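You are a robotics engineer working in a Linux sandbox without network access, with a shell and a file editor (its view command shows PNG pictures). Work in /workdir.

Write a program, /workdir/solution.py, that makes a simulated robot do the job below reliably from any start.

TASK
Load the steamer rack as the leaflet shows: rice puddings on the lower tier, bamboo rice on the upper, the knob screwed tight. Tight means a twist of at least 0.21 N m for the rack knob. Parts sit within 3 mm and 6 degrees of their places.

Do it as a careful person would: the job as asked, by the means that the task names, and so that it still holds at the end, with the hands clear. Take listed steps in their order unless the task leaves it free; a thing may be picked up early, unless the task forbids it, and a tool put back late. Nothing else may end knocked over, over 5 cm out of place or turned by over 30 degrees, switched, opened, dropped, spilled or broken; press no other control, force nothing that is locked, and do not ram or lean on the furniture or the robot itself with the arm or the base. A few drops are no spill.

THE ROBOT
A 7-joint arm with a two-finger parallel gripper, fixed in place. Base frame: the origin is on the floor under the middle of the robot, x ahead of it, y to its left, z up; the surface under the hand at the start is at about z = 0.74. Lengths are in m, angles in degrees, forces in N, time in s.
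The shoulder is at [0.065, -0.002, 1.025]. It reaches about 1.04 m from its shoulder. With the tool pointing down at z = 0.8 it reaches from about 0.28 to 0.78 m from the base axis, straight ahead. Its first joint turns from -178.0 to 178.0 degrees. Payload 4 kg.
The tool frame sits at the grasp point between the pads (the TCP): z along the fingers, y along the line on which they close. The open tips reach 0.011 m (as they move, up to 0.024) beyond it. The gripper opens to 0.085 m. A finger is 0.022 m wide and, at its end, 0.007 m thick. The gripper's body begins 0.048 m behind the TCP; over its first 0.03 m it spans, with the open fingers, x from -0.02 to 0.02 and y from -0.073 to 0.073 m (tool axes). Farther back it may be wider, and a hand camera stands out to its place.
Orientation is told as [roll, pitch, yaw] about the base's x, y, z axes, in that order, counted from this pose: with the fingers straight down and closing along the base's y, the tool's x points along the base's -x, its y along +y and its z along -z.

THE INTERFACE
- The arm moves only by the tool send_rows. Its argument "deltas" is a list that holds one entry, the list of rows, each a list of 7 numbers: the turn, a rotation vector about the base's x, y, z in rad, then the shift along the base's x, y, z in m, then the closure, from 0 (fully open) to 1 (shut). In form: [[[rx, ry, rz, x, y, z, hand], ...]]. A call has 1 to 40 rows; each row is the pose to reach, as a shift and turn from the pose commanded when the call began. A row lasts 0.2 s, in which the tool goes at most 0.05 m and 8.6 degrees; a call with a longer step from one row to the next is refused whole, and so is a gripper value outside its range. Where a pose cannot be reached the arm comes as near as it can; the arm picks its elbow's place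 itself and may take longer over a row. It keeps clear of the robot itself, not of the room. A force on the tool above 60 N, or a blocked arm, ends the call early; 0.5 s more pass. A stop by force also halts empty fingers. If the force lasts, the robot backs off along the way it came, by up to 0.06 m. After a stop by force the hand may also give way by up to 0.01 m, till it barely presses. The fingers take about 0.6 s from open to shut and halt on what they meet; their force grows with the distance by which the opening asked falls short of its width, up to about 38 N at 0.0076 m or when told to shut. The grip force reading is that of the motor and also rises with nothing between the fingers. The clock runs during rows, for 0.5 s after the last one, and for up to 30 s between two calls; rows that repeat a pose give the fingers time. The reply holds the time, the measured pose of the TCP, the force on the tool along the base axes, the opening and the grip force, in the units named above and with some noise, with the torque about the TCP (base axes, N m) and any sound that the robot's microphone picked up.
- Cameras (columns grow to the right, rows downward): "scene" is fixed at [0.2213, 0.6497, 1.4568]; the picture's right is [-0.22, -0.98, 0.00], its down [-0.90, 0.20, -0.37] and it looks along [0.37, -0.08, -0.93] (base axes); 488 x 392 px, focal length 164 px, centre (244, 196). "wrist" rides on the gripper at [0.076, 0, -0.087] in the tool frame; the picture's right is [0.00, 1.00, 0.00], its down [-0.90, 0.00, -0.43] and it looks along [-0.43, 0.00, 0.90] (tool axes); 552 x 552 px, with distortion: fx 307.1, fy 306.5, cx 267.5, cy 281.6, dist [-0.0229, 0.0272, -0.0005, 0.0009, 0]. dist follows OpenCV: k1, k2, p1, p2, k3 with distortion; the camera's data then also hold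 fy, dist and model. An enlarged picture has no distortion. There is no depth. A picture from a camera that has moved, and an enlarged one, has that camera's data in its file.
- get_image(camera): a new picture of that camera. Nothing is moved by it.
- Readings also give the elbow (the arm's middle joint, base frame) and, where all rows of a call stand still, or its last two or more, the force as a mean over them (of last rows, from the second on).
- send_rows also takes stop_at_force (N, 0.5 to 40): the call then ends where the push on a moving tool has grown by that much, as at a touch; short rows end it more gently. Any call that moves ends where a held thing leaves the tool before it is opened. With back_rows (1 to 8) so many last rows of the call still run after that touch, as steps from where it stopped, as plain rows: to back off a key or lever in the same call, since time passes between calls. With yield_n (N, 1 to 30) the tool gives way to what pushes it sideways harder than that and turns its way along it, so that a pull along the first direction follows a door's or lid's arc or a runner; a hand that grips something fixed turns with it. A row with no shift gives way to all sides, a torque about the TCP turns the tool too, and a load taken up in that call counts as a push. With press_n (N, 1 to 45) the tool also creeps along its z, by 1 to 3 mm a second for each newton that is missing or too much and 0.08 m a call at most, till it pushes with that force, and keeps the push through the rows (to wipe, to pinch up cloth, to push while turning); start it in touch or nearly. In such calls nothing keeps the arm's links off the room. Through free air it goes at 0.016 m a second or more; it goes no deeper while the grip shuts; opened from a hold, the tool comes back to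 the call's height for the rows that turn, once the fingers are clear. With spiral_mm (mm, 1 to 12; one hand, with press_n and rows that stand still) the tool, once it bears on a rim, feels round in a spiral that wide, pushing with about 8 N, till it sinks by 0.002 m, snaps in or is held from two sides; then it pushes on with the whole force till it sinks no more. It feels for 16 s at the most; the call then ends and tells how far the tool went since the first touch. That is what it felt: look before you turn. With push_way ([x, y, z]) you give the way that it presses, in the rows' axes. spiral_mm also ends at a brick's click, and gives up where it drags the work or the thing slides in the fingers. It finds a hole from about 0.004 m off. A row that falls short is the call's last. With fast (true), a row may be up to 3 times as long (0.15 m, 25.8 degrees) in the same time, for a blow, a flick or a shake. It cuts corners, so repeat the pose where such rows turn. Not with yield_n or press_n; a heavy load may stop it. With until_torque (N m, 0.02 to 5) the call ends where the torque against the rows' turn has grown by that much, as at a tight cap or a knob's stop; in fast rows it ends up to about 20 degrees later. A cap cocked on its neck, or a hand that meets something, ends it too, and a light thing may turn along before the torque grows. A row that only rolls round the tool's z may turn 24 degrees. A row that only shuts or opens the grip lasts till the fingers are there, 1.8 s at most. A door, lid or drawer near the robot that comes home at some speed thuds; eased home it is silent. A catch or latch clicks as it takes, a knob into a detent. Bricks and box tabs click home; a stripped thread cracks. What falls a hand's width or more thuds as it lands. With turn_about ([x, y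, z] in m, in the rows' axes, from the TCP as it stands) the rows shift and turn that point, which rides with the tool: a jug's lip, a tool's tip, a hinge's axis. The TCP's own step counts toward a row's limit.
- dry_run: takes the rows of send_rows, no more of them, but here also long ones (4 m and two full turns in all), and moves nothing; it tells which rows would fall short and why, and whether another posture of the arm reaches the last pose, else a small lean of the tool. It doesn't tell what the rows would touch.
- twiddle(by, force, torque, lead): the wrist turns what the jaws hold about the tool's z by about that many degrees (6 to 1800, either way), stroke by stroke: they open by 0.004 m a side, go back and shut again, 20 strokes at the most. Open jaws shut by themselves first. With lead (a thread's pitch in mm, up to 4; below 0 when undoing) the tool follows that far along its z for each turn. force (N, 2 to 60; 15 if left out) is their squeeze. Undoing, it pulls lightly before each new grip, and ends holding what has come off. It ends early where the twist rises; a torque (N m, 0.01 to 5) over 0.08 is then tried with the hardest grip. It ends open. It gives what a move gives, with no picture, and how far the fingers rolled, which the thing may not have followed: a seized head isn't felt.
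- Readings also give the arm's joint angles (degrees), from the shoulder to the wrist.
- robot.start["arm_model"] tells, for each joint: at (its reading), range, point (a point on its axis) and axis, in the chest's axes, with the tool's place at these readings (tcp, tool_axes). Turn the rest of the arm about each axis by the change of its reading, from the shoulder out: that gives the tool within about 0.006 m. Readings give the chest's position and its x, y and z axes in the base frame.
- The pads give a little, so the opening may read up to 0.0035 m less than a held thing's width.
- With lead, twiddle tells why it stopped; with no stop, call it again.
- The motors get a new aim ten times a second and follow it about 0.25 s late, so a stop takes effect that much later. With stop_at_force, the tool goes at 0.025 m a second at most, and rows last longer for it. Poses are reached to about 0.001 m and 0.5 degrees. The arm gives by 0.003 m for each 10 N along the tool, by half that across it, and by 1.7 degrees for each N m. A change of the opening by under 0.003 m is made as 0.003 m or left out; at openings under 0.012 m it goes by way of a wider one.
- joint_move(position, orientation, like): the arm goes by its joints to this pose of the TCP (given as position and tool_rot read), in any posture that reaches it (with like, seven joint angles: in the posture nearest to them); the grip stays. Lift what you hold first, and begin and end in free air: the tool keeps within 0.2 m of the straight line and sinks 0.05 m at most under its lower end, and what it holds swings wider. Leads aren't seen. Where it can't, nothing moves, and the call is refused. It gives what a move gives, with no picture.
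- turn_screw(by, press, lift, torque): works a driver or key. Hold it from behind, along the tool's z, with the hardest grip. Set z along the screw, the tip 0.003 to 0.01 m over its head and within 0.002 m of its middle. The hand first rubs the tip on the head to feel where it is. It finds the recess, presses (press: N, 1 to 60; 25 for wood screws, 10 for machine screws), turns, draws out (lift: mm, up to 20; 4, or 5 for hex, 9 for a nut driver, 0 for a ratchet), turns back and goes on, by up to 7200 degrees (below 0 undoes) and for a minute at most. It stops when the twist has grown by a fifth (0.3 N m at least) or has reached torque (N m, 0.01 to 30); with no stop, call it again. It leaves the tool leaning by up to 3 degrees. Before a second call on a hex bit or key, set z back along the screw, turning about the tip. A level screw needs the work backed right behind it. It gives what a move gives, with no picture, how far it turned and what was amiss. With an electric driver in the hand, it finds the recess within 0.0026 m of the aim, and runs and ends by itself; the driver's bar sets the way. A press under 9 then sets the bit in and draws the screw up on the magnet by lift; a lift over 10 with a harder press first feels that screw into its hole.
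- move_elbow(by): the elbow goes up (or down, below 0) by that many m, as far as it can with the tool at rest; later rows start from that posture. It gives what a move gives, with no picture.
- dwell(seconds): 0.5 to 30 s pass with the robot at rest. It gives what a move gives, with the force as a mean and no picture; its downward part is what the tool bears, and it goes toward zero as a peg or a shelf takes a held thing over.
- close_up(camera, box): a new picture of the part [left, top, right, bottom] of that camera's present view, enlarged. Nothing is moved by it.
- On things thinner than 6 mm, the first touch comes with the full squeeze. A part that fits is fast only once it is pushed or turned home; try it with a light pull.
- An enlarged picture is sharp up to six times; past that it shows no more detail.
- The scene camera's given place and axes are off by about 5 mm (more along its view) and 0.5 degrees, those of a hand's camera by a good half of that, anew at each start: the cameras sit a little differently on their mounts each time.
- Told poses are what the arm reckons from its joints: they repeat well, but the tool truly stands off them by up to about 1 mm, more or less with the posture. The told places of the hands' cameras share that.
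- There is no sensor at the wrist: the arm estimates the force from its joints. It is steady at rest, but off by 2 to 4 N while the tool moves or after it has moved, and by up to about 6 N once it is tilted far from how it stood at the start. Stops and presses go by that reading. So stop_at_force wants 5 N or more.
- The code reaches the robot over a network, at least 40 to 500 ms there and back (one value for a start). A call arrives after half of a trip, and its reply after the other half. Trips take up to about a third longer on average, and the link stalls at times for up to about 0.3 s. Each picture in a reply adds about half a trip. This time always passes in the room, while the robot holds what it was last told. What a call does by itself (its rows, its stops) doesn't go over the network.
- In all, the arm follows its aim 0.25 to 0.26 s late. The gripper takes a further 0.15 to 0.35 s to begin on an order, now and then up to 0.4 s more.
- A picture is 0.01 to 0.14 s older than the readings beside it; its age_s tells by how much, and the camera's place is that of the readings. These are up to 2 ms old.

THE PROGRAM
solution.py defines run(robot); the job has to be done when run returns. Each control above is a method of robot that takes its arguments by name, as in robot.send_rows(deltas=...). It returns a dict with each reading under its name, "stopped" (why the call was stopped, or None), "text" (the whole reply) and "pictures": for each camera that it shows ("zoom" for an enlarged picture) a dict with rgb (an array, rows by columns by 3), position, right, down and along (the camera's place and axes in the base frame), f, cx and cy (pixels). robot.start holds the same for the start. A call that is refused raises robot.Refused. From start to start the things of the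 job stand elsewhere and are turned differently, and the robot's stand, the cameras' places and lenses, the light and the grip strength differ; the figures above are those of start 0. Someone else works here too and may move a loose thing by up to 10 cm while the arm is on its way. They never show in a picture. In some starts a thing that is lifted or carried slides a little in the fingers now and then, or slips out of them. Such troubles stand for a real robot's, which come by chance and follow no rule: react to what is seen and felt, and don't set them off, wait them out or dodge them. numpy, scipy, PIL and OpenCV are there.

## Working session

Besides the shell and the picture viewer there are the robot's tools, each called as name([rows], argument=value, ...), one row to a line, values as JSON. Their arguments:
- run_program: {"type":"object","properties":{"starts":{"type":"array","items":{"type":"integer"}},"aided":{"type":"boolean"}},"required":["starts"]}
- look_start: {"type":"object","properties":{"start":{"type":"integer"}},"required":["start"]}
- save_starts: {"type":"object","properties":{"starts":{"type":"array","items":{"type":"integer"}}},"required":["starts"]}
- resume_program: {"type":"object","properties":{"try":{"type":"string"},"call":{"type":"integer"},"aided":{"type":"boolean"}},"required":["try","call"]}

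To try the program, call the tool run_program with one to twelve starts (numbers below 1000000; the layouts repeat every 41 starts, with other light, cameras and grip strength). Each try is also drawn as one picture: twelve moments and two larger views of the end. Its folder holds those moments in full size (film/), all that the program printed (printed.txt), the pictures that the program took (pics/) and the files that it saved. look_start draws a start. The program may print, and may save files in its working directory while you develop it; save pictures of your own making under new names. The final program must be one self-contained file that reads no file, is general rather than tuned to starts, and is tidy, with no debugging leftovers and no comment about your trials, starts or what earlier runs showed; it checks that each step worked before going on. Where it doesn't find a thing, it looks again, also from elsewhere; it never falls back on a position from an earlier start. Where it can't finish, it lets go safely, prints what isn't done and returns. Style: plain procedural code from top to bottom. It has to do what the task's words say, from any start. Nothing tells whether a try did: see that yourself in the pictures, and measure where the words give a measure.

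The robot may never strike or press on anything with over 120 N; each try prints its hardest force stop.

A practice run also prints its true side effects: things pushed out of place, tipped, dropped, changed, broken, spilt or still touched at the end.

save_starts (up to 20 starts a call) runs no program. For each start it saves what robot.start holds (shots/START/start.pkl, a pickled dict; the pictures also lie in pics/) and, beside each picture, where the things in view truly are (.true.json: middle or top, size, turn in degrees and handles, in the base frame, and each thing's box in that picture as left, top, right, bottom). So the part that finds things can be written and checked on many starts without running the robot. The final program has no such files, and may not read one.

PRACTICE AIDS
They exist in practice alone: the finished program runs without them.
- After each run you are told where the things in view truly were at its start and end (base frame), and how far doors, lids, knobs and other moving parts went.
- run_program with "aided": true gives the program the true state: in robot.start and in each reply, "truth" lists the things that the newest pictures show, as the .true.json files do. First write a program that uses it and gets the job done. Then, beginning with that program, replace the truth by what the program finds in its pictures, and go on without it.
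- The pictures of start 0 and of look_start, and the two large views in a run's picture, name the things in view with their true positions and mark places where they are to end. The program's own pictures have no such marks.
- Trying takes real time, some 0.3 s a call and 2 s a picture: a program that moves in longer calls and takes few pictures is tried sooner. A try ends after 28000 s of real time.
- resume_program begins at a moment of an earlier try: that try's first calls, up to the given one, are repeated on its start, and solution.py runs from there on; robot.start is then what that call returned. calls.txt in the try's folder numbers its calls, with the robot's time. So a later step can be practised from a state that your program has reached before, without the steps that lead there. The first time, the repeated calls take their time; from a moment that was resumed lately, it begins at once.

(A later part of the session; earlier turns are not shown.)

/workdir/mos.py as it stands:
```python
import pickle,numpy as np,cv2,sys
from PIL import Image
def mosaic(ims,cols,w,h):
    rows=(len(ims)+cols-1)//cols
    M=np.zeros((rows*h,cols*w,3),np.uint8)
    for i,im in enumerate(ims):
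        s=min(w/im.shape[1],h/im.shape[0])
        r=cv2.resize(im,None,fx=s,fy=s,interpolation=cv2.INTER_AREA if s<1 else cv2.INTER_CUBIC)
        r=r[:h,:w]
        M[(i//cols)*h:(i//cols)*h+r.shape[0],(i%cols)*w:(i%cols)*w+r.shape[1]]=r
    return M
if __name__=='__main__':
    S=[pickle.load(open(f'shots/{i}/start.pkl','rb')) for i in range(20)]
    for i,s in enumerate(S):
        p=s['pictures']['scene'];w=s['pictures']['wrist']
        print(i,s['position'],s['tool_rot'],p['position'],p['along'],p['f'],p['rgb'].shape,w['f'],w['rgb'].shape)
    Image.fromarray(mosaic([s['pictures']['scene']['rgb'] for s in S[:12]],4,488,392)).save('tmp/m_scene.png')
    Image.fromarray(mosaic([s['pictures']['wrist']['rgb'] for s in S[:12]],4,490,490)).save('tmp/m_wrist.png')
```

run_program(starts=[5])

```text
start 5: the program ran to its end; ended at 3 s after 4 calls; force stops 0; side effects: none; picture: runs/005_start5/film.png
truly, at the start (base frame, m): steamer pan middle [0.595, 0.128, 0.843], turned -91.0 degrees; steamer tier middle [0.443, 0.3, 0.754], turned -91.0 degrees; rice pudding cup middle [0.41, -0.054, 0.765], turned -89.0 degrees; rice pudding cup middle [0.412, -0.218, 0.765], turned -89.0 degrees; rice pudding cup middle [0.489, -0.135, 0.765], turned -89.0 degrees; rice pudding cup middle [0.567, -0.134, 0.765], turned -89.0 degrees; rice pudding cup middle [0.644, -0.051, 0.765], turned -89.0 degrees; brass spacer middle [0.447, 0.128, 0.76], turned 28.0 degrees; steamer tier middle [0.818, 0.423, 0.754], turned -76.0 degrees; bamboo rice tube middle [0.411, -0.136, 0.77], turned -89.0 degrees; bamboo rice tube middle [0.488, -0.053, 0.77], turned -89.0 degrees; bamboo rice tube middle [0.49, -0.217, 0.77], turned -89.0 degrees; bamboo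 rice tube middle [0.566, -0.052, 0.77], turned -89.0 degrees; bamboo rice tube middle [0.568, -0.216, 0.77], turned -89.0 degrees; brass spacer middle [0.371, 0.144, 0.76], turned 103.0 degrees; drip hood middle [0.443, 0.511, 0.757], turned -85.0 degrees
truly, at the end (base frame, m): steamer pan middle [0.595, 0.128, 0.843], turned -91.0 degrees; steamer tier middle [0.443, 0.3, 0.754], turned -91.0 degrees; rice pudding cup middle [0.41, -0.054, 0.765], turned -89.0 degrees; rice pudding cup middle [0.412, -0.218, 0.765], turned -89.0 degrees; rice pudding cup middle [0.489, -0.135, 0.765], turned -89.0 degrees; rice pudding cup middle [0.567, -0.134, 0.765], turned -89.0 degrees; rice pudding cup middle [0.644, -0.051, 0.765], turned -89.0 degrees; brass spacer middle [0.447, 0.128, 0.76], turned 28.0 degrees; steamer tier middle [0.818, 0.423, 0.754], turned -76.0 degrees; bamboo rice tube middle [0.411, -0.136, 0.77], turned -89.0 degrees; bamboo rice tube middle [0.488, -0.053, 0.77], turned -89.0 degrees; bamboo rice tube middle [0.49, -0.217, 0.77], turned -89.0 degrees; bamboo rice tube middle [0.566, -0.052, 0.77], turned -89.0 degrees; bamboo rice tube middle [0.568, -0.216, 0.77], turned -89.0 degrees; brass spacer middle [0.371, 0.144, 0.76], turned 103.0 degrees; drip hood middle [0.443, 0.511, 0.757], turned -85.0 degrees
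clock: 2.5
position: [0.4496, -0.0296, 1.0802]
tool_rot: [0.1, -40.0, 0.2]
force: [-0.6, 1.3, 0.8]
torque: [-0.06, -0.18, -0.05]
finger_gap: 0.0852
finger_force: 0.1
joint angles: [23.1, -16.0, 24.0, 126.0, 9.7, 28.9, 175.8]
elbow: [-0.0421, -0.05, 1.43]
joints allow a turn about the tool's z of: [160.0, -60.0]
chest position: [0.0001, -0.0001, 1.0247]
chest axes: [[1.0, 0.0, 0.0], [0.0, 1.0, 0.0], [0.0, 0.0, 1.0]] ['stopped', 'text', 'clock', 'position', 'tool_rot', 'force', 'torque', 'finger_gap', 'finger_force', 'joint angles', 'elbow', "joints allow a turn about the tool's z of", 'chest position', 'chest axes', 'pictures'] []
taken dict_keys(['stopped', 'text', 'taken', 'pictures'])
1.57 times; it has an f, cx and cy of its own {'position': array([ 0.3345, -0.0292,  1.0977]), 'right': array([-0.0026,  1.    , -0.0013]), 'down': array([0.4162, 0.0022, 0.9093]), 'along': array([ 0.9093,  0.0018, -0.4162]), 'f': 481.2, 'cx': 264.6, 'cy': 364.6, 'age_s': 0.121}
2.80 times; it has an f, cx and cy of its own {'position': array([ 0.0508, -0.4974,  1.4578]), 'right': array([ 0.9537, -0.3006,  0.    ]), 'down': array([-0.1909, -0.6057, -0.7724]), 'along': array([ 0.2322,  0.7367, -0.6351]), 'f': 614.4, 'cx': -195.2, 'cy': 156.8, 'age_s': 0.099}
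```

```bash
cd /workdir; ls -R runs/005_start5; cat runs/005_start5/calls.txt
```

```text
runs/005_start5:
calls.txt
film
film.png
pics
printed.txt
solution.py

runs/005_start5/film:
00_0s.png
01_0s.png
02_0s.png
03_0s.png
04_0s.png
05_0s.png
06_3s.png
07_3s.png
08_3s.png
09_3s.png
10_3s.png
11_3s.png

runs/005_start5/pics:
000_scene.json
000_scene.png
000_wrist.json
000_wrist.png
002_wrist.json
002_wrist.png
003_zoom.json
003_zoom.png
004_zoom.json
004_zoom.png
1 2.5 s send_rows
2 2.6 s get_image
3 2.8 s close_up
4 2.9 s close_up
```

View /workdir/runs/005_start5/pics/003_zoom.png

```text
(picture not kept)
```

View /workdir/runs/005_start5/film.png

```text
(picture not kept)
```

```bash
cd /workdir; cat > ex.py <<'E'
import numpy as np, pickle
from PIL import Image
from scipy.spatial.transform import Rotation as Rot
R0=np.diag([-1.,1,-1])
def rot(rpy): return Rot.from_euler('xyz',rpy,degrees=True).as_matrix()@R0
st={}
def init(robot):
    st.update(robot=robot,p=np.array(robot.start['position']),R=rot(robot.start['tool_rot']),h=0)
def go(p,rpy,h=None,step=0.04,**kw):
    if h is None: h=st['h']
    p=np.array(p);R=rot(rpy)
    rv=Rot.from_matrix(R@st['R'].T).as_rotvec();d=p-st['p']
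    n=int(max(np.linalg.norm(d)/step,np.degrees(np.linalg.norm(rv))/7))+1
    rows=[[*(rv*k/n),*(d*k/n),h] for k in range(1,n+1)]
    r=st['robot'].send_rows(deltas=[[[float(x) for x in w] for w in rows]],**kw)
    st['p']=p;st['R']=R;st['h']=h
    print('go',p,rpy,'->',r['position'],r['tool_rot'],r['force'],r['finger_gap'],r['finger_force'],r['joint angles'],r['stopped'])
    return r
def proj(c,P):
    d=np.array(P)-c['position'];z=d@c['along']
    return np.array([c['cx']+c['f']*(d@c['right'])/z,c['cy']+c['f']*(d@c['down'])/z]),z
def zoom_at(P,half):
    robot=st['robot']
    c=robot.get_image(camera='wrist')['pictures']['wrist']
    u,z=proj(c,P);h=max(46,c['f']*half/z)
    return robot.close_up(camera='wrist',box=[int(u[0]-h),int(u[1]-h),int(u[0]+h),int(u[1]+h)])
E
cat ex.py > solution.py; cat >> solution.py <<'E'
def run(robot):
    init(robot)
    go([0.45,-0.03,1.08],[0,-40,0])
    for y in (178,232,286):
        for x in (120,183,246,309):
            robot.close_up(camera='wrist',box=[x-8,y-8,x+72,y+72])
    go([0.50,0.128,1.02],[0,-40,0])
    zoom_at([0.595,0.128,0.93],0.025)
    zoom_at([0.595,0.128,0.76],0.1)
    zoom_at([0.595,0.128,0.76],0.03)
    go([0.45,0.3,1.02],[0,0,0])
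    go([0.45,0.3,0.85],[0,-30,0])
    zoom_at([0.443,0.3,0.754],0.09)
    zoom_at([0.443,0.3,0.754],0.03)
    go([0.42,0.511,0.83],[0,-30,0])
    zoom_at([0.443,0.511,0.757],0.09)
    zoom_at([0.443,0.511,0.767],0.03)
    go([0.62,0.27,0.83],[0,-30,0])
    zoom_at([0.67,0.27,0.75],0.05)
E
```

```text
(no output)
```

run_program(starts=[5])

```text
start 5: the program ran to its end; ended at 18 s after 34 calls; force stops 0; side effects: none; picture: runs/006_start5/film.png
truly, at the start (base frame, m): steamer pan middle [0.595, 0.128, 0.843], turned -91.0 degrees; steamer tier middle [0.443, 0.3, 0.754], turned -91.0 degrees; rice pudding cup middle [0.41, -0.054, 0.765], turned -89.0 degrees; rice pudding cup middle [0.412, -0.218, 0.765], turned -89.0 degrees; rice pudding cup middle [0.489, -0.135, 0.765], turned -89.0 degrees; rice pudding cup middle [0.567, -0.134, 0.765], turned -89.0 degrees; rice pudding cup middle [0.644, -0.051, 0.765], turned -89.0 degrees; brass spacer middle [0.447, 0.128, 0.76], turned 28.0 degrees; steamer tier middle [0.818, 0.423, 0.754], turned -76.0 degrees; bamboo rice tube middle [0.411, -0.136, 0.77], turned -89.0 degrees; bamboo rice tube middle [0.488, -0.053, 0.77], turned -89.0 degrees; bamboo rice tube middle [0.49, -0.217, 0.77], turned -89.0 degrees; bamboo rice tube middle [0.566, -0.052, 0.77], turned -89.0 degrees; bamboo rice tube middle [0.568, -0.216, 0.77], turned -89.0 degrees; brass spacer middle [0.371, 0.144, 0.76], turned 103.0 degrees; drip hood middle [0.443, 0.511, 0.757], turned -85.0 degrees
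truly, at the end (base frame, m): steamer pan middle [0.595, 0.128, 0.843], turned -91.0 degrees; steamer tier middle [0.443, 0.3, 0.754], turned -91.0 degrees; rice pudding cup middle [0.41, -0.054, 0.765], turned -89.0 degrees; rice pudding cup middle [0.412, -0.218, 0.765], turned -89.0 degrees; rice pudding cup middle [0.489, -0.135, 0.765], turned -89.0 degrees; rice pudding cup middle [0.567, -0.134, 0.765], turned -89.0 degrees; rice pudding cup middle [0.644, -0.051, 0.765], turned -89.0 degrees; brass spacer middle [0.447, 0.128, 0.76], turned 28.0 degrees; steamer tier middle [0.818, 0.423, 0.754], turned -76.0 degrees; bamboo rice tube middle [0.411, -0.136, 0.77], turned -89.0 degrees; bamboo rice tube middle [0.488, -0.053, 0.77], turned -89.0 degrees; bamboo rice tube middle [0.49, -0.217, 0.77], turned -89.0 degrees; bamboo rice tube middle [0.566, -0.052, 0.77], turned -89.0 degrees; bamboo rice tube middle [0.568, -0.216, 0.77], turned -89.0 degrees; brass spacer middle [0.371, 0.144, 0.76], turned 103.0 degrees; drip hood middle [0.443, 0.511, 0.757], turned -85.0 degrees
go [ 0.45 -0.03  1.08] [0, -40, 0] -> [0.4493, -0.0299, 1.08] [0.1, -40.1, -0.1] [0.5, 0.5, 0.4] 0.0852 0.1 [22.4, -16.0, 23.3, 126.1, 9.8, 28.7, 175.4] None
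go [0.5   0.128 1.02 ] [0, -40, 0] -> [0.4996, 0.1291, 1.0203] [0.0, -40.0, -0.1] [0.9, 0.7, 0.4] 0.0852 0.1 [18.5, 3.2, -10.1, 123.5, 48.9, 24.8, 111.4] None
go [0.45 0.3  1.02] [0, 0, 0] -> [0.4492, 0.3009, 1.0199] [-0.1, -0.1, -0.1] [-0.6, 0.2, -0.4] 0.0852 0.1 [22.2, 28.6, -25.6, 76.5, 12.3, 77.6, 132.2] None
go [0.45 0.3  0.85] [0, -30, 0] -> [0.4498, 0.2996, 0.8505] [0.1, -29.7, -0.4] [1.9, 0.9, -0.1] 0.0852 0.0 [60.7, 31.0, 12.5, 117.5, 53.1, 20.5, 80.2] None
go [0.42  0.511 0.83 ] [0, -30, 0] -> [0.4203, 0.5107, 0.831] [0.0, -29.8, -0.2] [0.4, -0.4, -0.3] 0.0852 0.1 [67.9, 48.2, 0.0, 82.7, 40.8, 44.9, 83.4] None
go [0.62 0.27 0.83] [0, -30, 0] -> [0.6191, 0.2707, 0.8296] [0.0, -29.9, -0.2] [0.1, 0.4, -0.2] 0.0852 0.0 [33.9, 42.2, 0.3, 97.1, 47.3, 21.9, 104.5] None
```

```bash
cd /workdir; python3 -c "
from mos import *
import glob
fs=sorted(glob.glob('runs/006_start5/pics/*zoom.png'));print(fs)
ims=[np.array(Image.open(f).convert('RGB'))[::-1,::-1].copy() for f in fs]
Image.fromarray(mosaic(ims[:12][::-1],4,480,480)).save('tmp/a.png')
Image.fromarray(mosaic(ims[12:],4,490,490)).save('tmp/b.png')
"
```

```text
['runs/006_start5/pics/002_zoom.png', 'runs/006_start5/pics/003_zoom.png', 'runs/006_start5/pics/004_zoom.png', 'runs/006_start5/pics/005_zoom.png', 'runs/006_start5/pics/006_zoom.png', 'runs/006_start5/pics/007_zoom.png', 'runs/006_start5/pics/008_zoom.png', 'runs/006_start5/pics/009_zoom.png', 'runs/006_start5/pics/010_zoom.png', 'runs/006_start5/pics/011_zoom.png', 'runs/006_start5/pics/012_zoom.png', 'runs/006_start5/pics/013_zoom.png', 'runs/006_start5/pics/017_zoom.png', 'runs/006_start5/pics/019_zoom.png', 'runs/006_start5/pics/021_zoom.png', 'runs/006_start5/pics/025_zoom.png', 'runs/006_start5/pics/028_zoom.png', 'runs/006_start5/pics/031_zoom.png',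 'runs/006_start5/pics/033_zoom.png', 'runs/006_start5/pics/037_zoom.png']
```

View /workdir/tmp/a.png

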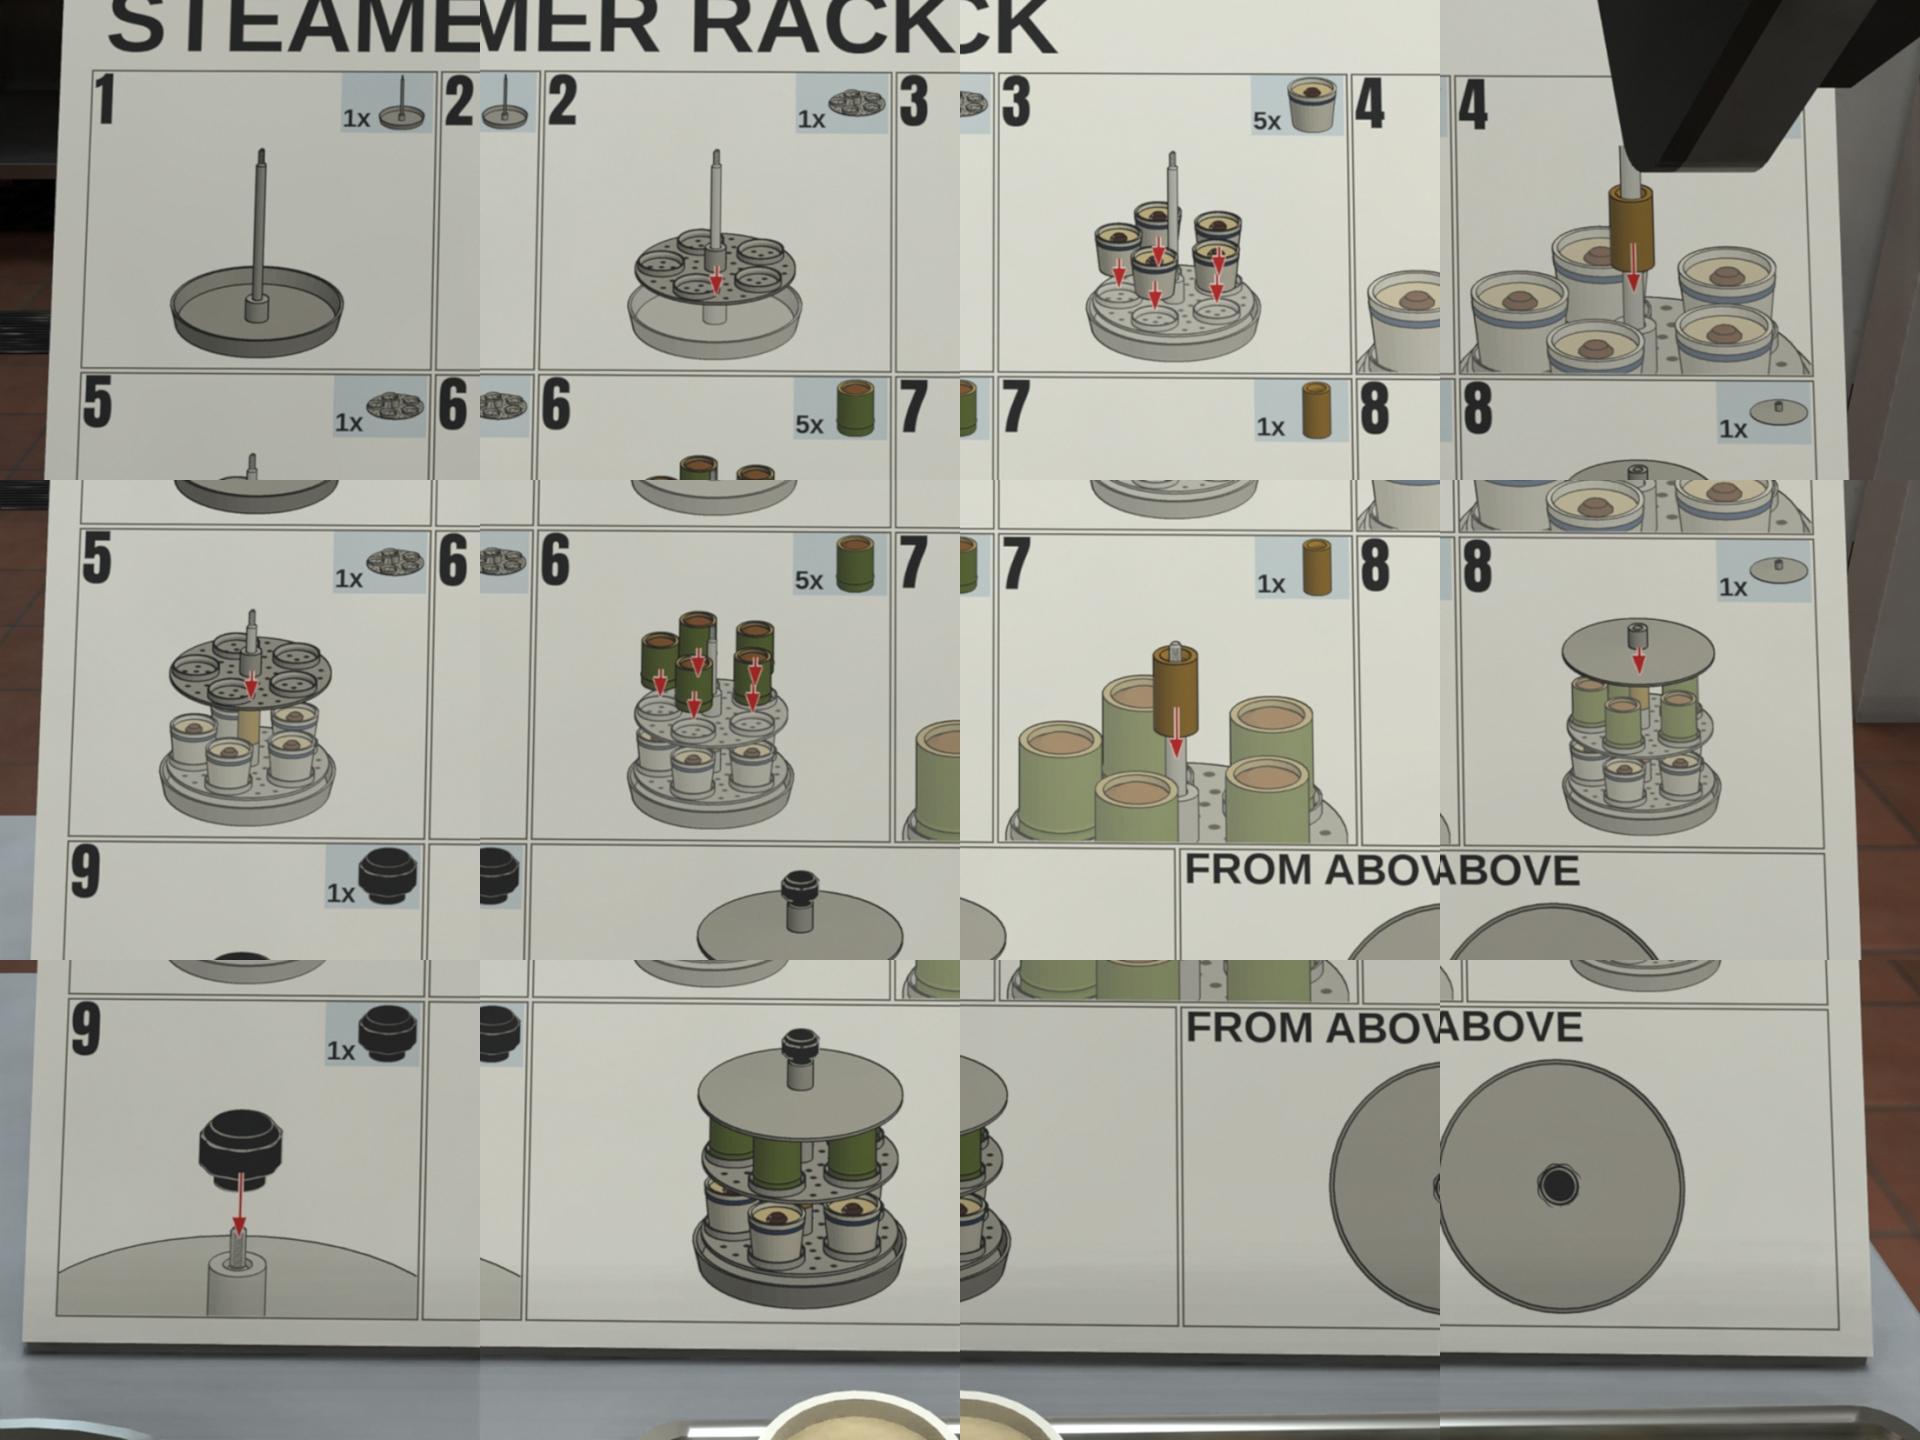

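View /workdir/tmp/b.png

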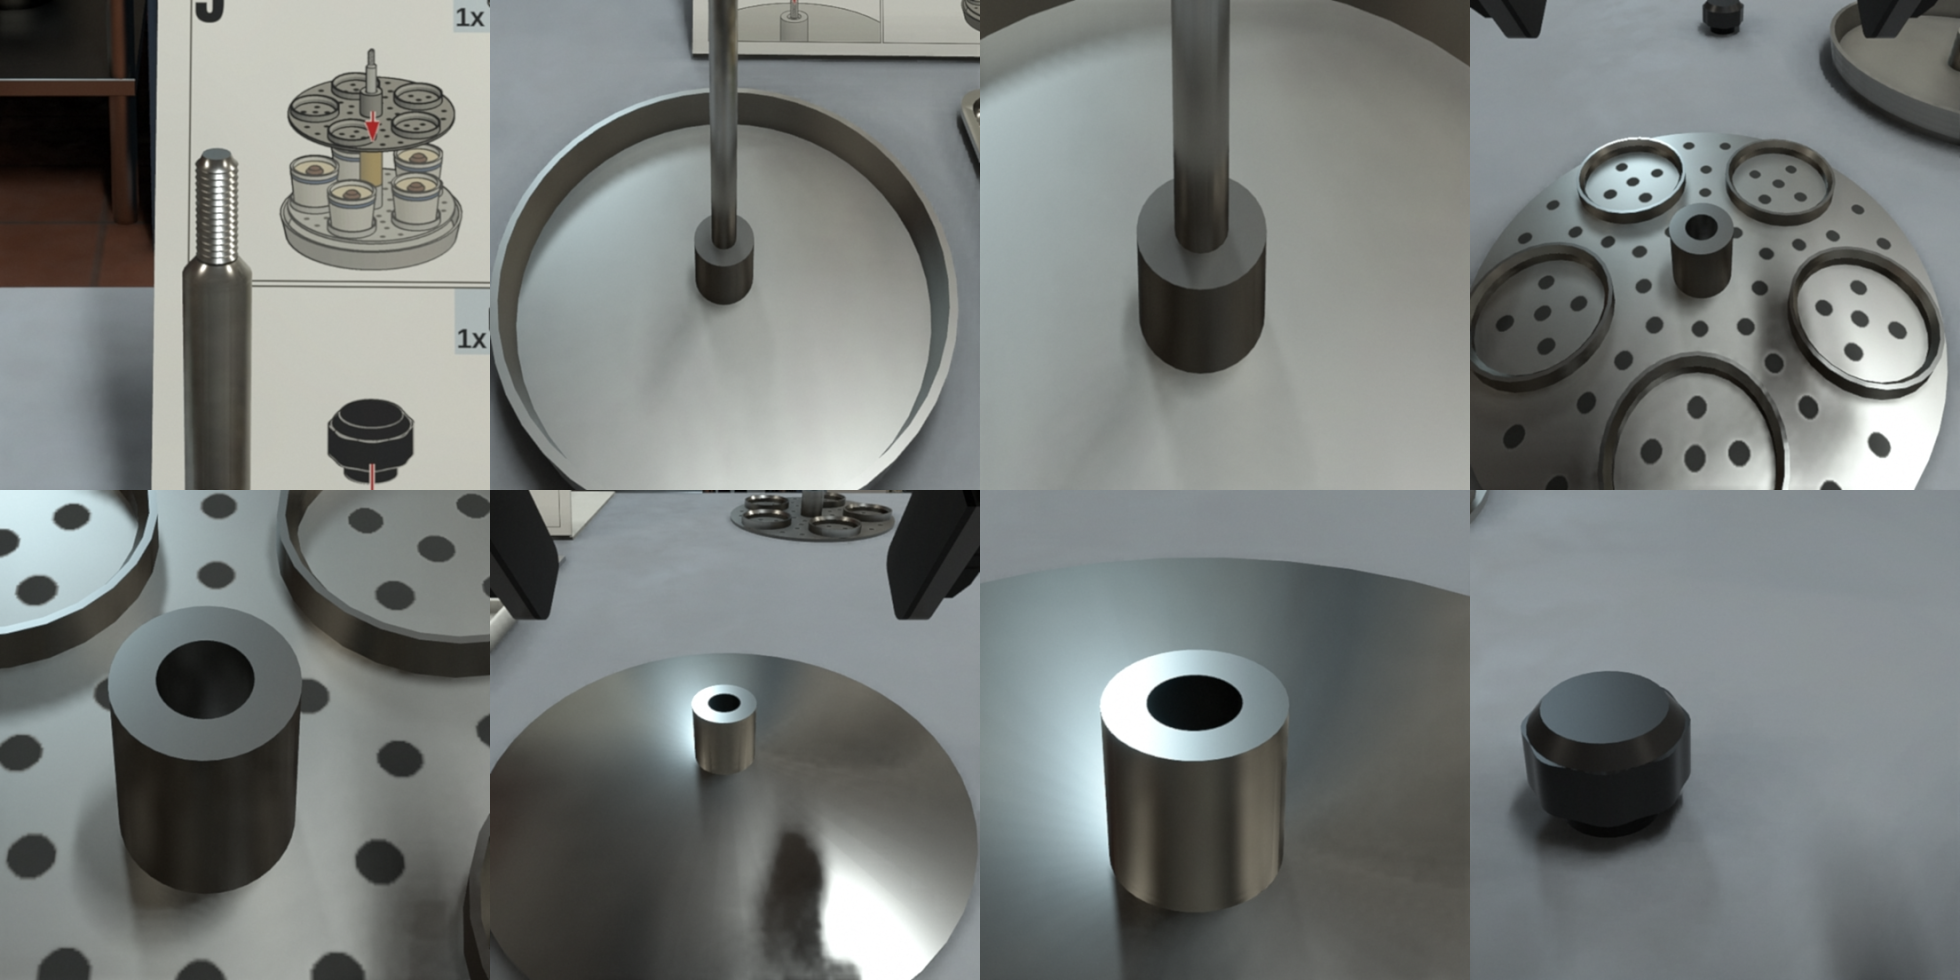

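```bash
cd /workdir; python3 - <<'E'
import pickle,numpy as np
from ex import rot
for i in range(0,43,4):
    s=pickle.load(open(f'shots/{i}/start.pkl','rb'));c=s['pictures']['wrist'];R=rot(s['tool_rot'])
    print(i,np.round(R.T@(c['position']-s['position']),4),np.round(R.T@c['along'],4),c['f'],c['cx'],c['cy'],c['dist'],s['joint angles'],s['chest position'])
E
cat ex.py > solution.py; cat >> solution.py <<'E'
def szoom(P,half):
    robot=st['robot'];c=robot.start['pictures']['scene']
    u,z=proj(c,P);h=c['f']*half/z
    return robot.close_up(camera='scene',box=[int(u[0]-h*1.24),int(u[1]-h),int(u[0]+h*1.24),int(u[1]+h)])
def run(robot):
    init(robot)
    print(robot.dry_run(deltas=[[[0,0,0,0.5,0,0,0]]])['text'])
    print(robot.dry_run(deltas=[[[0,0,0,0.05,0,0,0]]]))
    print(robot.dry_run(deltas=[[[0,0,1.5,0.0,0,0,0]]]))
    go([0.35,0.39,1.06],[0,0,0])
    go([0.35,0.39,1.06],[0,0,-30])
    go([0.42,0.45,1.06],[0,-70,-30])
    for h in (0,0.3,0.5,0.74,1.0):
        r=robot.send_rows(deltas=[[[0,0,0,0,0,0,h]]]);st['h']=h
        print(h,r['finger_gap'],r['finger_force'],r['clock'])
        if h in(0,0.74):
            szoom([0.35,0.49,1.08],0.13)
            robot.get_image(camera='wrist')
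    r=robot.send_rows(deltas=[[[0,0,0,0,0,0,0.74]]]);st['h']=0.74
    go([0.42,0.45,1.06],[0,-33,-30])
    szoom([0.37,0.48,1.12],0.13)
    go([0.42,0.45,1.06],[0,0,-30])
    go([0.42,0.45,1.06],[0,0,-90])
    go([0.42,0.52,1.02],[0,0,-180])
    szoom([0.42,0.52,1.1],0.1)
    go([0.42,0.45,1.06],[0,0,-90])
    go([0.42,0.45,1.06],[0,0,-30])
    go([0.3,0.35,1.06],[0,-100,30])
    robot.get_image(camera='wrist')
E
```

```text
0 [ 0.0759  0.0012 -0.0866] [-0.4297 -0.      0.903 ] 307.1 267.5 281.6 [-0.0229  0.0272 -0.0005  0.0009  0.    ] [68.7, 16.4, 4.3, 79.2, -1.2, 84.5, 115.5] [0.0001, 0.0001, 1.0248]
4 [ 0.0758  0.0007 -0.0864] [-4.319e-01  5.000e-04  9.020e-01] 307.1 267.5 281.6 [-0.0229  0.0272 -0.0005  0.0009  0.    ] [56.8, 16.0, -1.0, 84.3, 0.3, 79.7, 122.1] [0.0, 0.0, 1.0248]
8 [ 0.0756 -0.0013 -0.0864] [-4.304e-01 -4.000e-04  9.026e-01] 307.1 267.5 281.6 [-0.0229  0.0272 -0.0005  0.0009  0.    ] [52.1, 17.0, -1.0, 91.4, 0.3, 71.6, 126.8] [0.0001, 0.0001, 1.0246]
12 [ 0.0778  0.0005 -0.0866] [-4.309e-01  7.000e-04  9.024e-01] 307.1 267.5 281.6 [-0.0229  0.0272 -0.0005  0.0009  0.    ] [58.3, 18.6, -1.8, 92.7, 0.6, 68.6, 119.8] [0.0001, 0.0001, 1.0247]
16 [ 0.0777  0.0013 -0.0866] [-0.4293  0.0018  0.9033] 307.1 267.5 281.6 [-0.0229  0.0272 -0.0005  0.0009  0.    ] [13.7, 28.6, -25.9, 77.1, 12.4, 77.1, 140.2] [-0.0, -0.0, 1.0247]
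20 [ 0.0755  0.0013 -0.0867] [-4.304e-01  3.000e-04  9.026e-01] 307.1 267.5 281.6 [-0.0229  0.0272 -0.0005  0.0009  0.    ] [64.8, 19.7, 1.5, 93.9, -0.5, 66.4, 116.8] [0.0, -0.0, 1.0249]
24 [ 0.0747 -0.0008 -0.0859] [-4.307e-01  5.000e-04  9.025e-01] 307.1 267.5 281.6 [-0.0229  0.0272 -0.0005  0.0009  0.    ] [12.5, 24.5, 46.3, 78.8, -17.5, 84.1, -147.0] [0.0002, 0.0, 1.0248]
28 [ 0.0768  0.0013 -0.0866] [-4.308e-01  7.000e-04  9.024e-01] 307.1 267.5 281.6 [-0.0229  0.0272 -0.0005  0.0009  0.    ] [30.9, 25.9, -9.2, 69.3, 4.1, 85.2, 140.6] [0.0001, -0.0001, 1.0247]
32 [ 0.0756 -0.001  -0.0868] [-0.4303  0.0011  0.9027] 307.1 267.5 281.6 [-0.0229  0.0272 -0.0005  0.0009  0.    ] [67.8, 21.9, 0.1, 88.9, 0.0, 69.2, 112.3] [-0.0001, 0.0, 1.0248]
36 [ 0.076  -0.0011 -0.0868] [-4.312e-01 -2.000e-04  9.022e-01] 307.1 267.5 281.6 [-0.0229  0.0272 -0.0005  0.0009  0.    ] [53.5, 13.2, -5.0, 99.8, 1.1, 67.2, 121.1] [0.0, -0.0001, 1.0247]
40 [ 0.0756  0.0011 -0.0866] [-0.4302 -0.0013  0.9027] 307.1 267.5 281.6 [-0.0229  0.0272 -0.0005  0.0009  0.    ] [87.3, 20.6, -1.3, 82.6, 0.5, 76.8, 91.4] [0.0001, 0.0001, 1.0248]
```

run_program(starts=[6])

```text
start 6: the program ran to its end; ended at 34 s after 26 calls; force stops 0; side effects: none; picture: runs/007_start6/film.png
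truly, at the start (base frame, m): steamer pan middle [0.403, 0.437, 0.843], turned -46.0 degrees; steamer tier middle [0.191, 0.476, 0.754], turned -44.0 degrees; rice pudding cup middle [0.403, 0.2, 0.765], turned -46.0 degrees; rice pudding cup middle [0.517, 0.082, 0.765], turned -46.0 degrees; rice pudding cup middle [0.516, 0.195, 0.765], turned -46.0 degrees; rice pudding cup middle [0.572, 0.249, 0.765], turned -46.0 degrees; rice pudding cup middle [0.571, 0.362, 0.765], turned -46.0 degrees; brass spacer middle [0.144, 0.354, 0.76], turned 1.0 degrees; steamer tier middle [0.31, 0.702, 0.754], turned -119.0 degrees; bamboo rice tube middle [0.46, 0.141, 0.77], turned -46.0 degrees; bamboo rice tube middle [0.459, 0.254, 0.77], turned -46.0 degrees; bamboo rice tube middle [0.573, 0.136, 0.77], turned -46.0 degrees; bamboo rice tube middle [0.515, 0.308, 0.77], turned -46.0 degrees; bamboo rice tube middle [0.629, 0.19, 0.77], turned -46.0 degrees; brass spacer middle [0.296, 0.322, 0.76], turned 36.0 degrees; drip hood middle [0.033, 0.61, 0.757], turned -36.0 degrees
truly, at the end (base frame, m): steamer pan middle [0.403, 0.437, 0.843], turned -46.0 degrees; steamer tier middle [0.191, 0.476, 0.754], turned -44.0 degrees; rice pudding cup middle [0.403, 0.2, 0.765], turned -46.0 degrees; rice pudding cup middle [0.517, 0.082, 0.765], turned -46.0 degrees; rice pudding cup middle [0.516, 0.195, 0.765], turned -46.0 degrees; rice pudding cup middle [0.572, 0.249, 0.765], turned -46.0 degrees; rice pudding cup middle [0.571, 0.362, 0.765], turned -46.0 degrees; brass spacer middle [0.144, 0.354, 0.76], turned 1.0 degrees; steamer tier middle [0.31, 0.702, 0.754], turned -119.0 degrees; bamboo rice tube middle [0.46, 0.141, 0.77], turned -46.0 degrees; bamboo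 rice tube middle [0.459, 0.254, 0.77], turned -46.0 degrees; bamboo rice tube middle [0.573, 0.136, 0.77], turned -46.0 degrees; bamboo rice tube middle [0.515, 0.308, 0.77], turned -46.0 degrees; bamboo rice tube middle [0.629, 0.19, 0.77], turned -46.0 degrees; brass spacer middle [0.296, 0.322, 0.76], turned 36.0 degrees; drip hood middle [0.033, 0.61, 0.757], turned -36.0 degrees
would fall short: row 1 (row 1: joint 4 at its end (1 is at the shoulder); short by 0.249 m and 0.0 degrees; no clear posture reaches the last pose from here)
{'stopped': None, 'text': 'every row is in reach', 'every row is in reach': '', 'pictures': {}}
{'stopped': None, 'text': 'every row is in reach', 'every row is in reach': '', 'pictures': {}}
go [0.35 0.39 1.06] [0, 0, 0] -> [0.3498, 0.3898, 1.0605] [0.1, -0.1, 0.0] [-0.4, 0.1, -1.3] 0.0851 0.0 [53.0, 24.3, -0.4, 72.7, 0.2, 82.9, 126.7] None
go [0.35 0.39 1.06] [0, 0, -30] -> [0.3498, 0.3898, 1.0604] [-0.1, 0.0, -30.0] [0.3, 1.5, 0.4] 0.0851 0.1 [56.2, 24.3, 4.8, 72.6, -1.9, 83.2, 98.4] None
go [0.42 0.45 1.06] [0, -70, -30] -> [0.4198, 0.4508, 1.0604] [-0.1, -70.3, -29.9] [2.7, -2.9, 3.5] 0.0851 0.0 [90.6, 50.7, 23.4, 65.8, 49.6, 88.9, 66.1] None
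0 0.0851 0.1 6.5
0.3 0.0602 0.1 8.1
0.5 0.0419 0.1 9.3
0.74 0.0221 0.0 10.5
1.0 0.0 29.3 12.1
go [0.42 0.45 1.06] [0, -33, -30] -> [0.4198, 0.4508, 1.0606] [0.1, -33.0, -29.8] [1.0, -1.8, 2.5] 0.0221 0.0 [73.8, 38.7, 12.3, 57.7, 25.4, 86.9, 84.2] None
go [0.42 0.45 1.06] [0, 0, -30] -> [0.4199, 0.4505, 1.0602] [0.0, -0.1, -30.0] [1.4, 0.1, 0.9] 0.0221 0.0 [51.6, 38.5, 0.8, 48.5, -0.4, 92.9, 99.0] None
go [0.42 0.45 1.06] [0, 0, -90] -> [0.4203, 0.4501, 1.0606] [-0.1, -0.1, -90.3] [0.6, 0.7, -1.0] 0.0221 0.0 [56.8, 38.8, 13.9, 48.5, -8.7, 93.6, 43.2] None
go [0.42 0.52 1.02] [0, 0, -180] -> [0.4201, 0.5202, 1.0198] [0.0, 0.1, 179.7] [-0.4, 1.0, 0.1] 0.0221 0.2 [63.1, 50.1, 27.6, 35.7, -20.9, 97.1, -47.5] None
go [0.42 0.45 1.06] [0, 0, -90] -> [0.4202, 0.4498, 1.0604] [0.2, 0.0, -89.9] [-0.8, 1.9, -1.5] 0.0221 0.1 [57.0, 38.4, 13.9, 49.2, -8.4, 93.0, 43.6] None
go [0.42 0.45 1.06] [0, 0, -30] -> [0.4201, 0.4501, 1.0604] [-0.1, -0.1, -29.9] [1.5, 0.6, -1.0] 0.0221 0.1 [51.3, 38.7, 0.0, 48.2, 0.1, 93.2, 98.9] None
go [0.3  0.35 1.06] [0, -100, 30] -> [0.3127, 0.3622, 1.0611] [91.9, -85.0, -67.0] [2.5, -2.2, 4.0] 0.0221 0.1 [65.5, 43.4, -43.8, 145.1, 106.7, 117.4, 3.3] None
```

```bash
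cd /workdir; python3 -c "
from mos import *
import glob
fs=sorted(glob.glob('runs/007_start6/pics/*.png'))[2:];print(fs)
ims=[np.array(Image.open(f).convert('RGB')) for f in fs]
Image.fromarray(mosaic(ims,4,490,490)).save('tmp/b.png')
"
```

```text
['runs/007_start6/pics/009_zoom.png', 'runs/007_start6/pics/010_wrist.png', 'runs/007_start6/pics/014_zoom.png', 'runs/007_start6/pics/015_wrist.png', 'runs/007_start6/pics/020_zoom.png', 'runs/007_start6/pics/025_zoom.png', 'runs/007_start6/pics/031_wrist.png']
```

View /workdir/tmp/b.png

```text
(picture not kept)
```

```bash
cd /workdir; cat > dev.py <<'E'
import json,numpy as np,cv2
from PIL import Image
from ex import rot
from mos import mosaic
def load(f):
    c=json.load(open(f.replace('.png','.json')));c={k:(np.array(v) if isinstance(v,list) else v) for k,v in c.items()}
    c['rgb']=np.array(Image.open(f).convert('RGB'));return c
def pr(c,P):
    d=np.asarray(P)-c['position'];z=d@c['along']
    return np.stack([c['cx']+c['f']*(d@c['right'])/z,c['cy']+c['f']*(d@c['down'])/z],-1)
def save(im,f): Image.fromarray(im).save(f)
E
python3 - <<'E'
from dev import *
out=[]
for f,p,r in (('014',[0.4198,0.4508,1.0604],[-0.1,-70.3,-29.9]),('020',[0.4198,0.4508,1.0606],[0.1,-33,-29.8]),('025',[0.4201,0.5202,1.0198],[0,0.1,179.7])):
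    c=load(f'runs/007_start6/pics/{f}_zoom.png');R=rot(r);p=np.array(p)
    print(R.T@(c['position']-p))
    im=cv2.resize(c['rgb'],None,fx=2,fy=2,interpolation=cv2.INTER_CUBIC)
    im=(255*(im/255.)**0.6).astype(np.uint8)
    for x in np.arange(-0.1,0.121,0.02):
        a=pr(c,[p+R@[x,0,0.02],p+R@[x,0,-0.18]])*2
        cv2.line(im,tuple(a[0].astype(int)),tuple(a[1].astype(int)),(255,0,0) if abs(x)<1e-6 else (0,255,0),1)
        cv2.putText(im,'%d'%round(x*1000),tuple(a[0].astype(int)),0,0.4,(255,255,0))
    for z in np.arange(-0.18,0.021,0.02):
        a=pr(c,[p+R@[-0.1,0,z],p+R@[0.12,0,z]])*2
        cv2.line(im,tuple(a[0].astype(int)),tuple(a[1].astype(int)),(255,0,0) if abs(z)<1e-6 else (0,255,0),1)
        cv2.putText(im,'%d'%round(z*1000),tuple(a[0].astype(int)),0,0.4,(0,255,255))
    out.append(im)
save(np.hstack(out[:2]),'tmp/a.png')
E
```

```text
[-0.18317374  0.16126912 -0.18968614]
[-0.03106075  0.16225903 -0.26106309]
[-0.02099079 -0.12868933 -0.27693706]
```

View /workdir/tmp/a.png

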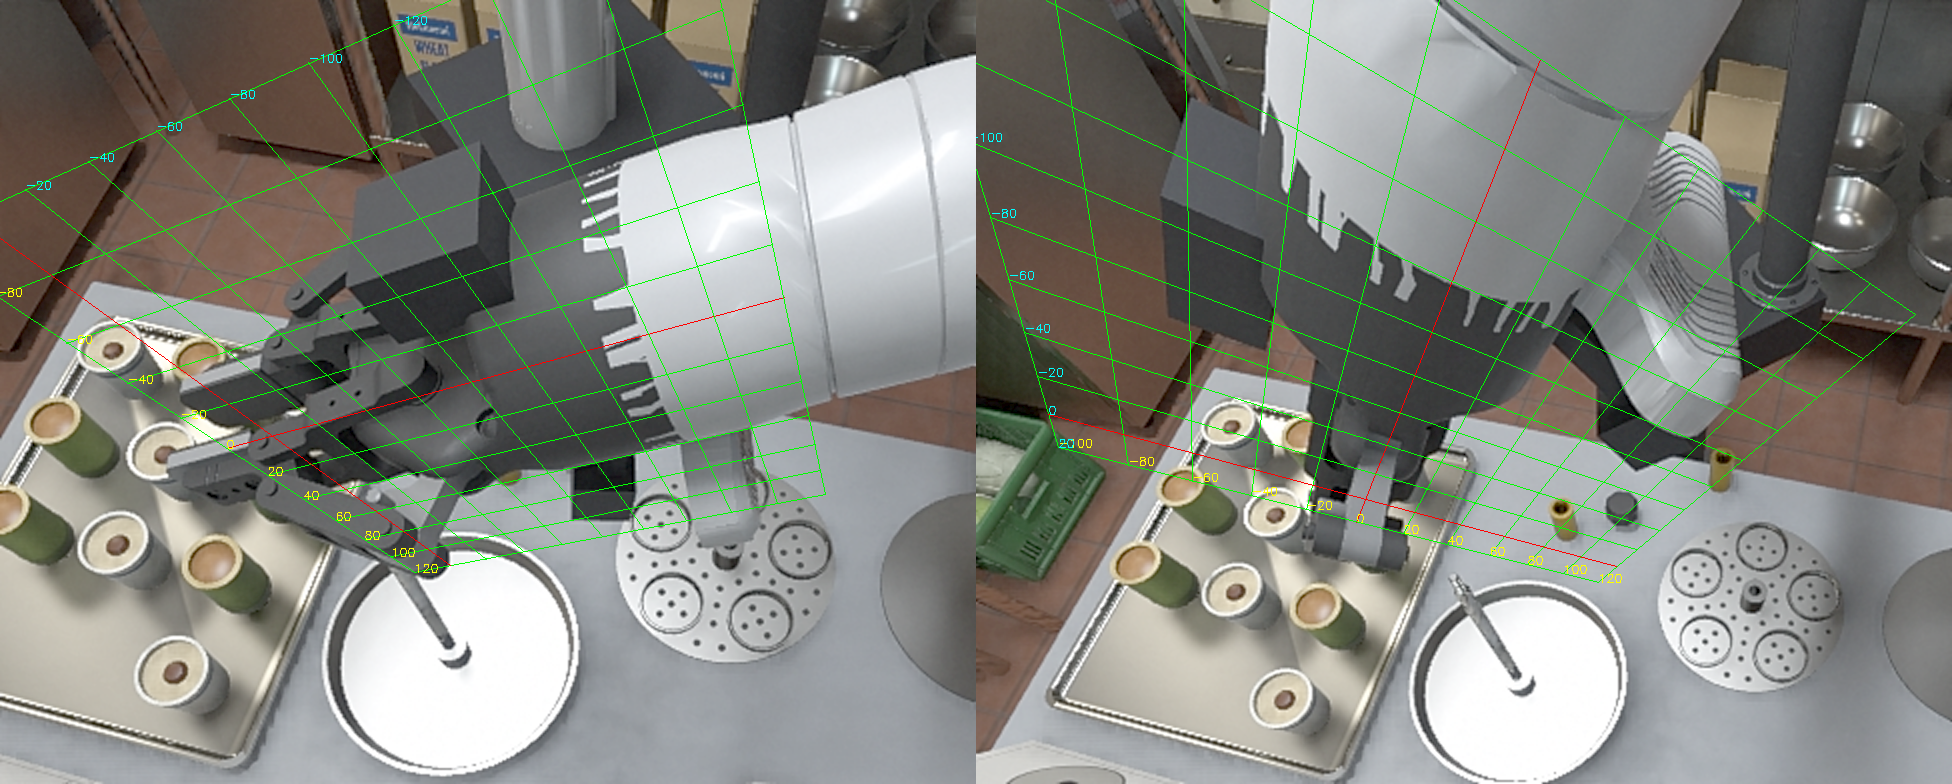

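```bash
cd /workdir; python3 - <<'E'
from dev import *
V=[]
for f,p,r in (('014',[0.4198,0.4508,1.0604],[-0.1,-70.3,-29.9]),('020',[0.4198,0.4508,1.0606],[0.1,-33,-29.8])):
    V.append((load(f'runs/007_start6/pics/{f}_zoom.png'),rot(r),np.array(p)))
def ray(v,u):
    c,R,p=v;u=np.array(u)/2
    d=c['along']+c['right']*(u[0]-c['cx'])/c['f']+c['down']*(u[1]-c['cy'])/c['f']
    return R.T@(c['position']-p),R.T@d/np.linalg.norm(d)
def tri(a,b):
    A=0;B=0
    for o,d in (ray(V[0],a),ray(V[1],b)):
        M=np.eye(3)-np.outer(d,d);A=A+M;B=B+M@o
    return np.round(1000*np.linalg.solve(A,B),1)
print(tri((478,240),(185,199)),tri((349,282),(192,316)),tri((481,143),(214,97)))
print('tip',tri((168,458),(1310-976,520)))
print('cam',tri((573,520),(1637-976,470)),tri((633,518),(1712-976,448)))
print('vis',tri((725,545),(1680-976,430)))
E
```

```text
[ -62.1   14.3 -118.3] [-62.1  14.  -82.6] [ -61.9  -17.6 -118.7]
tip [-17.    7.3  24.9]
cam [ 82.4   8.5 -81.6] [ 104.6    1.3 -100.2]
vis [  54.3   46.6 -147.6]
```

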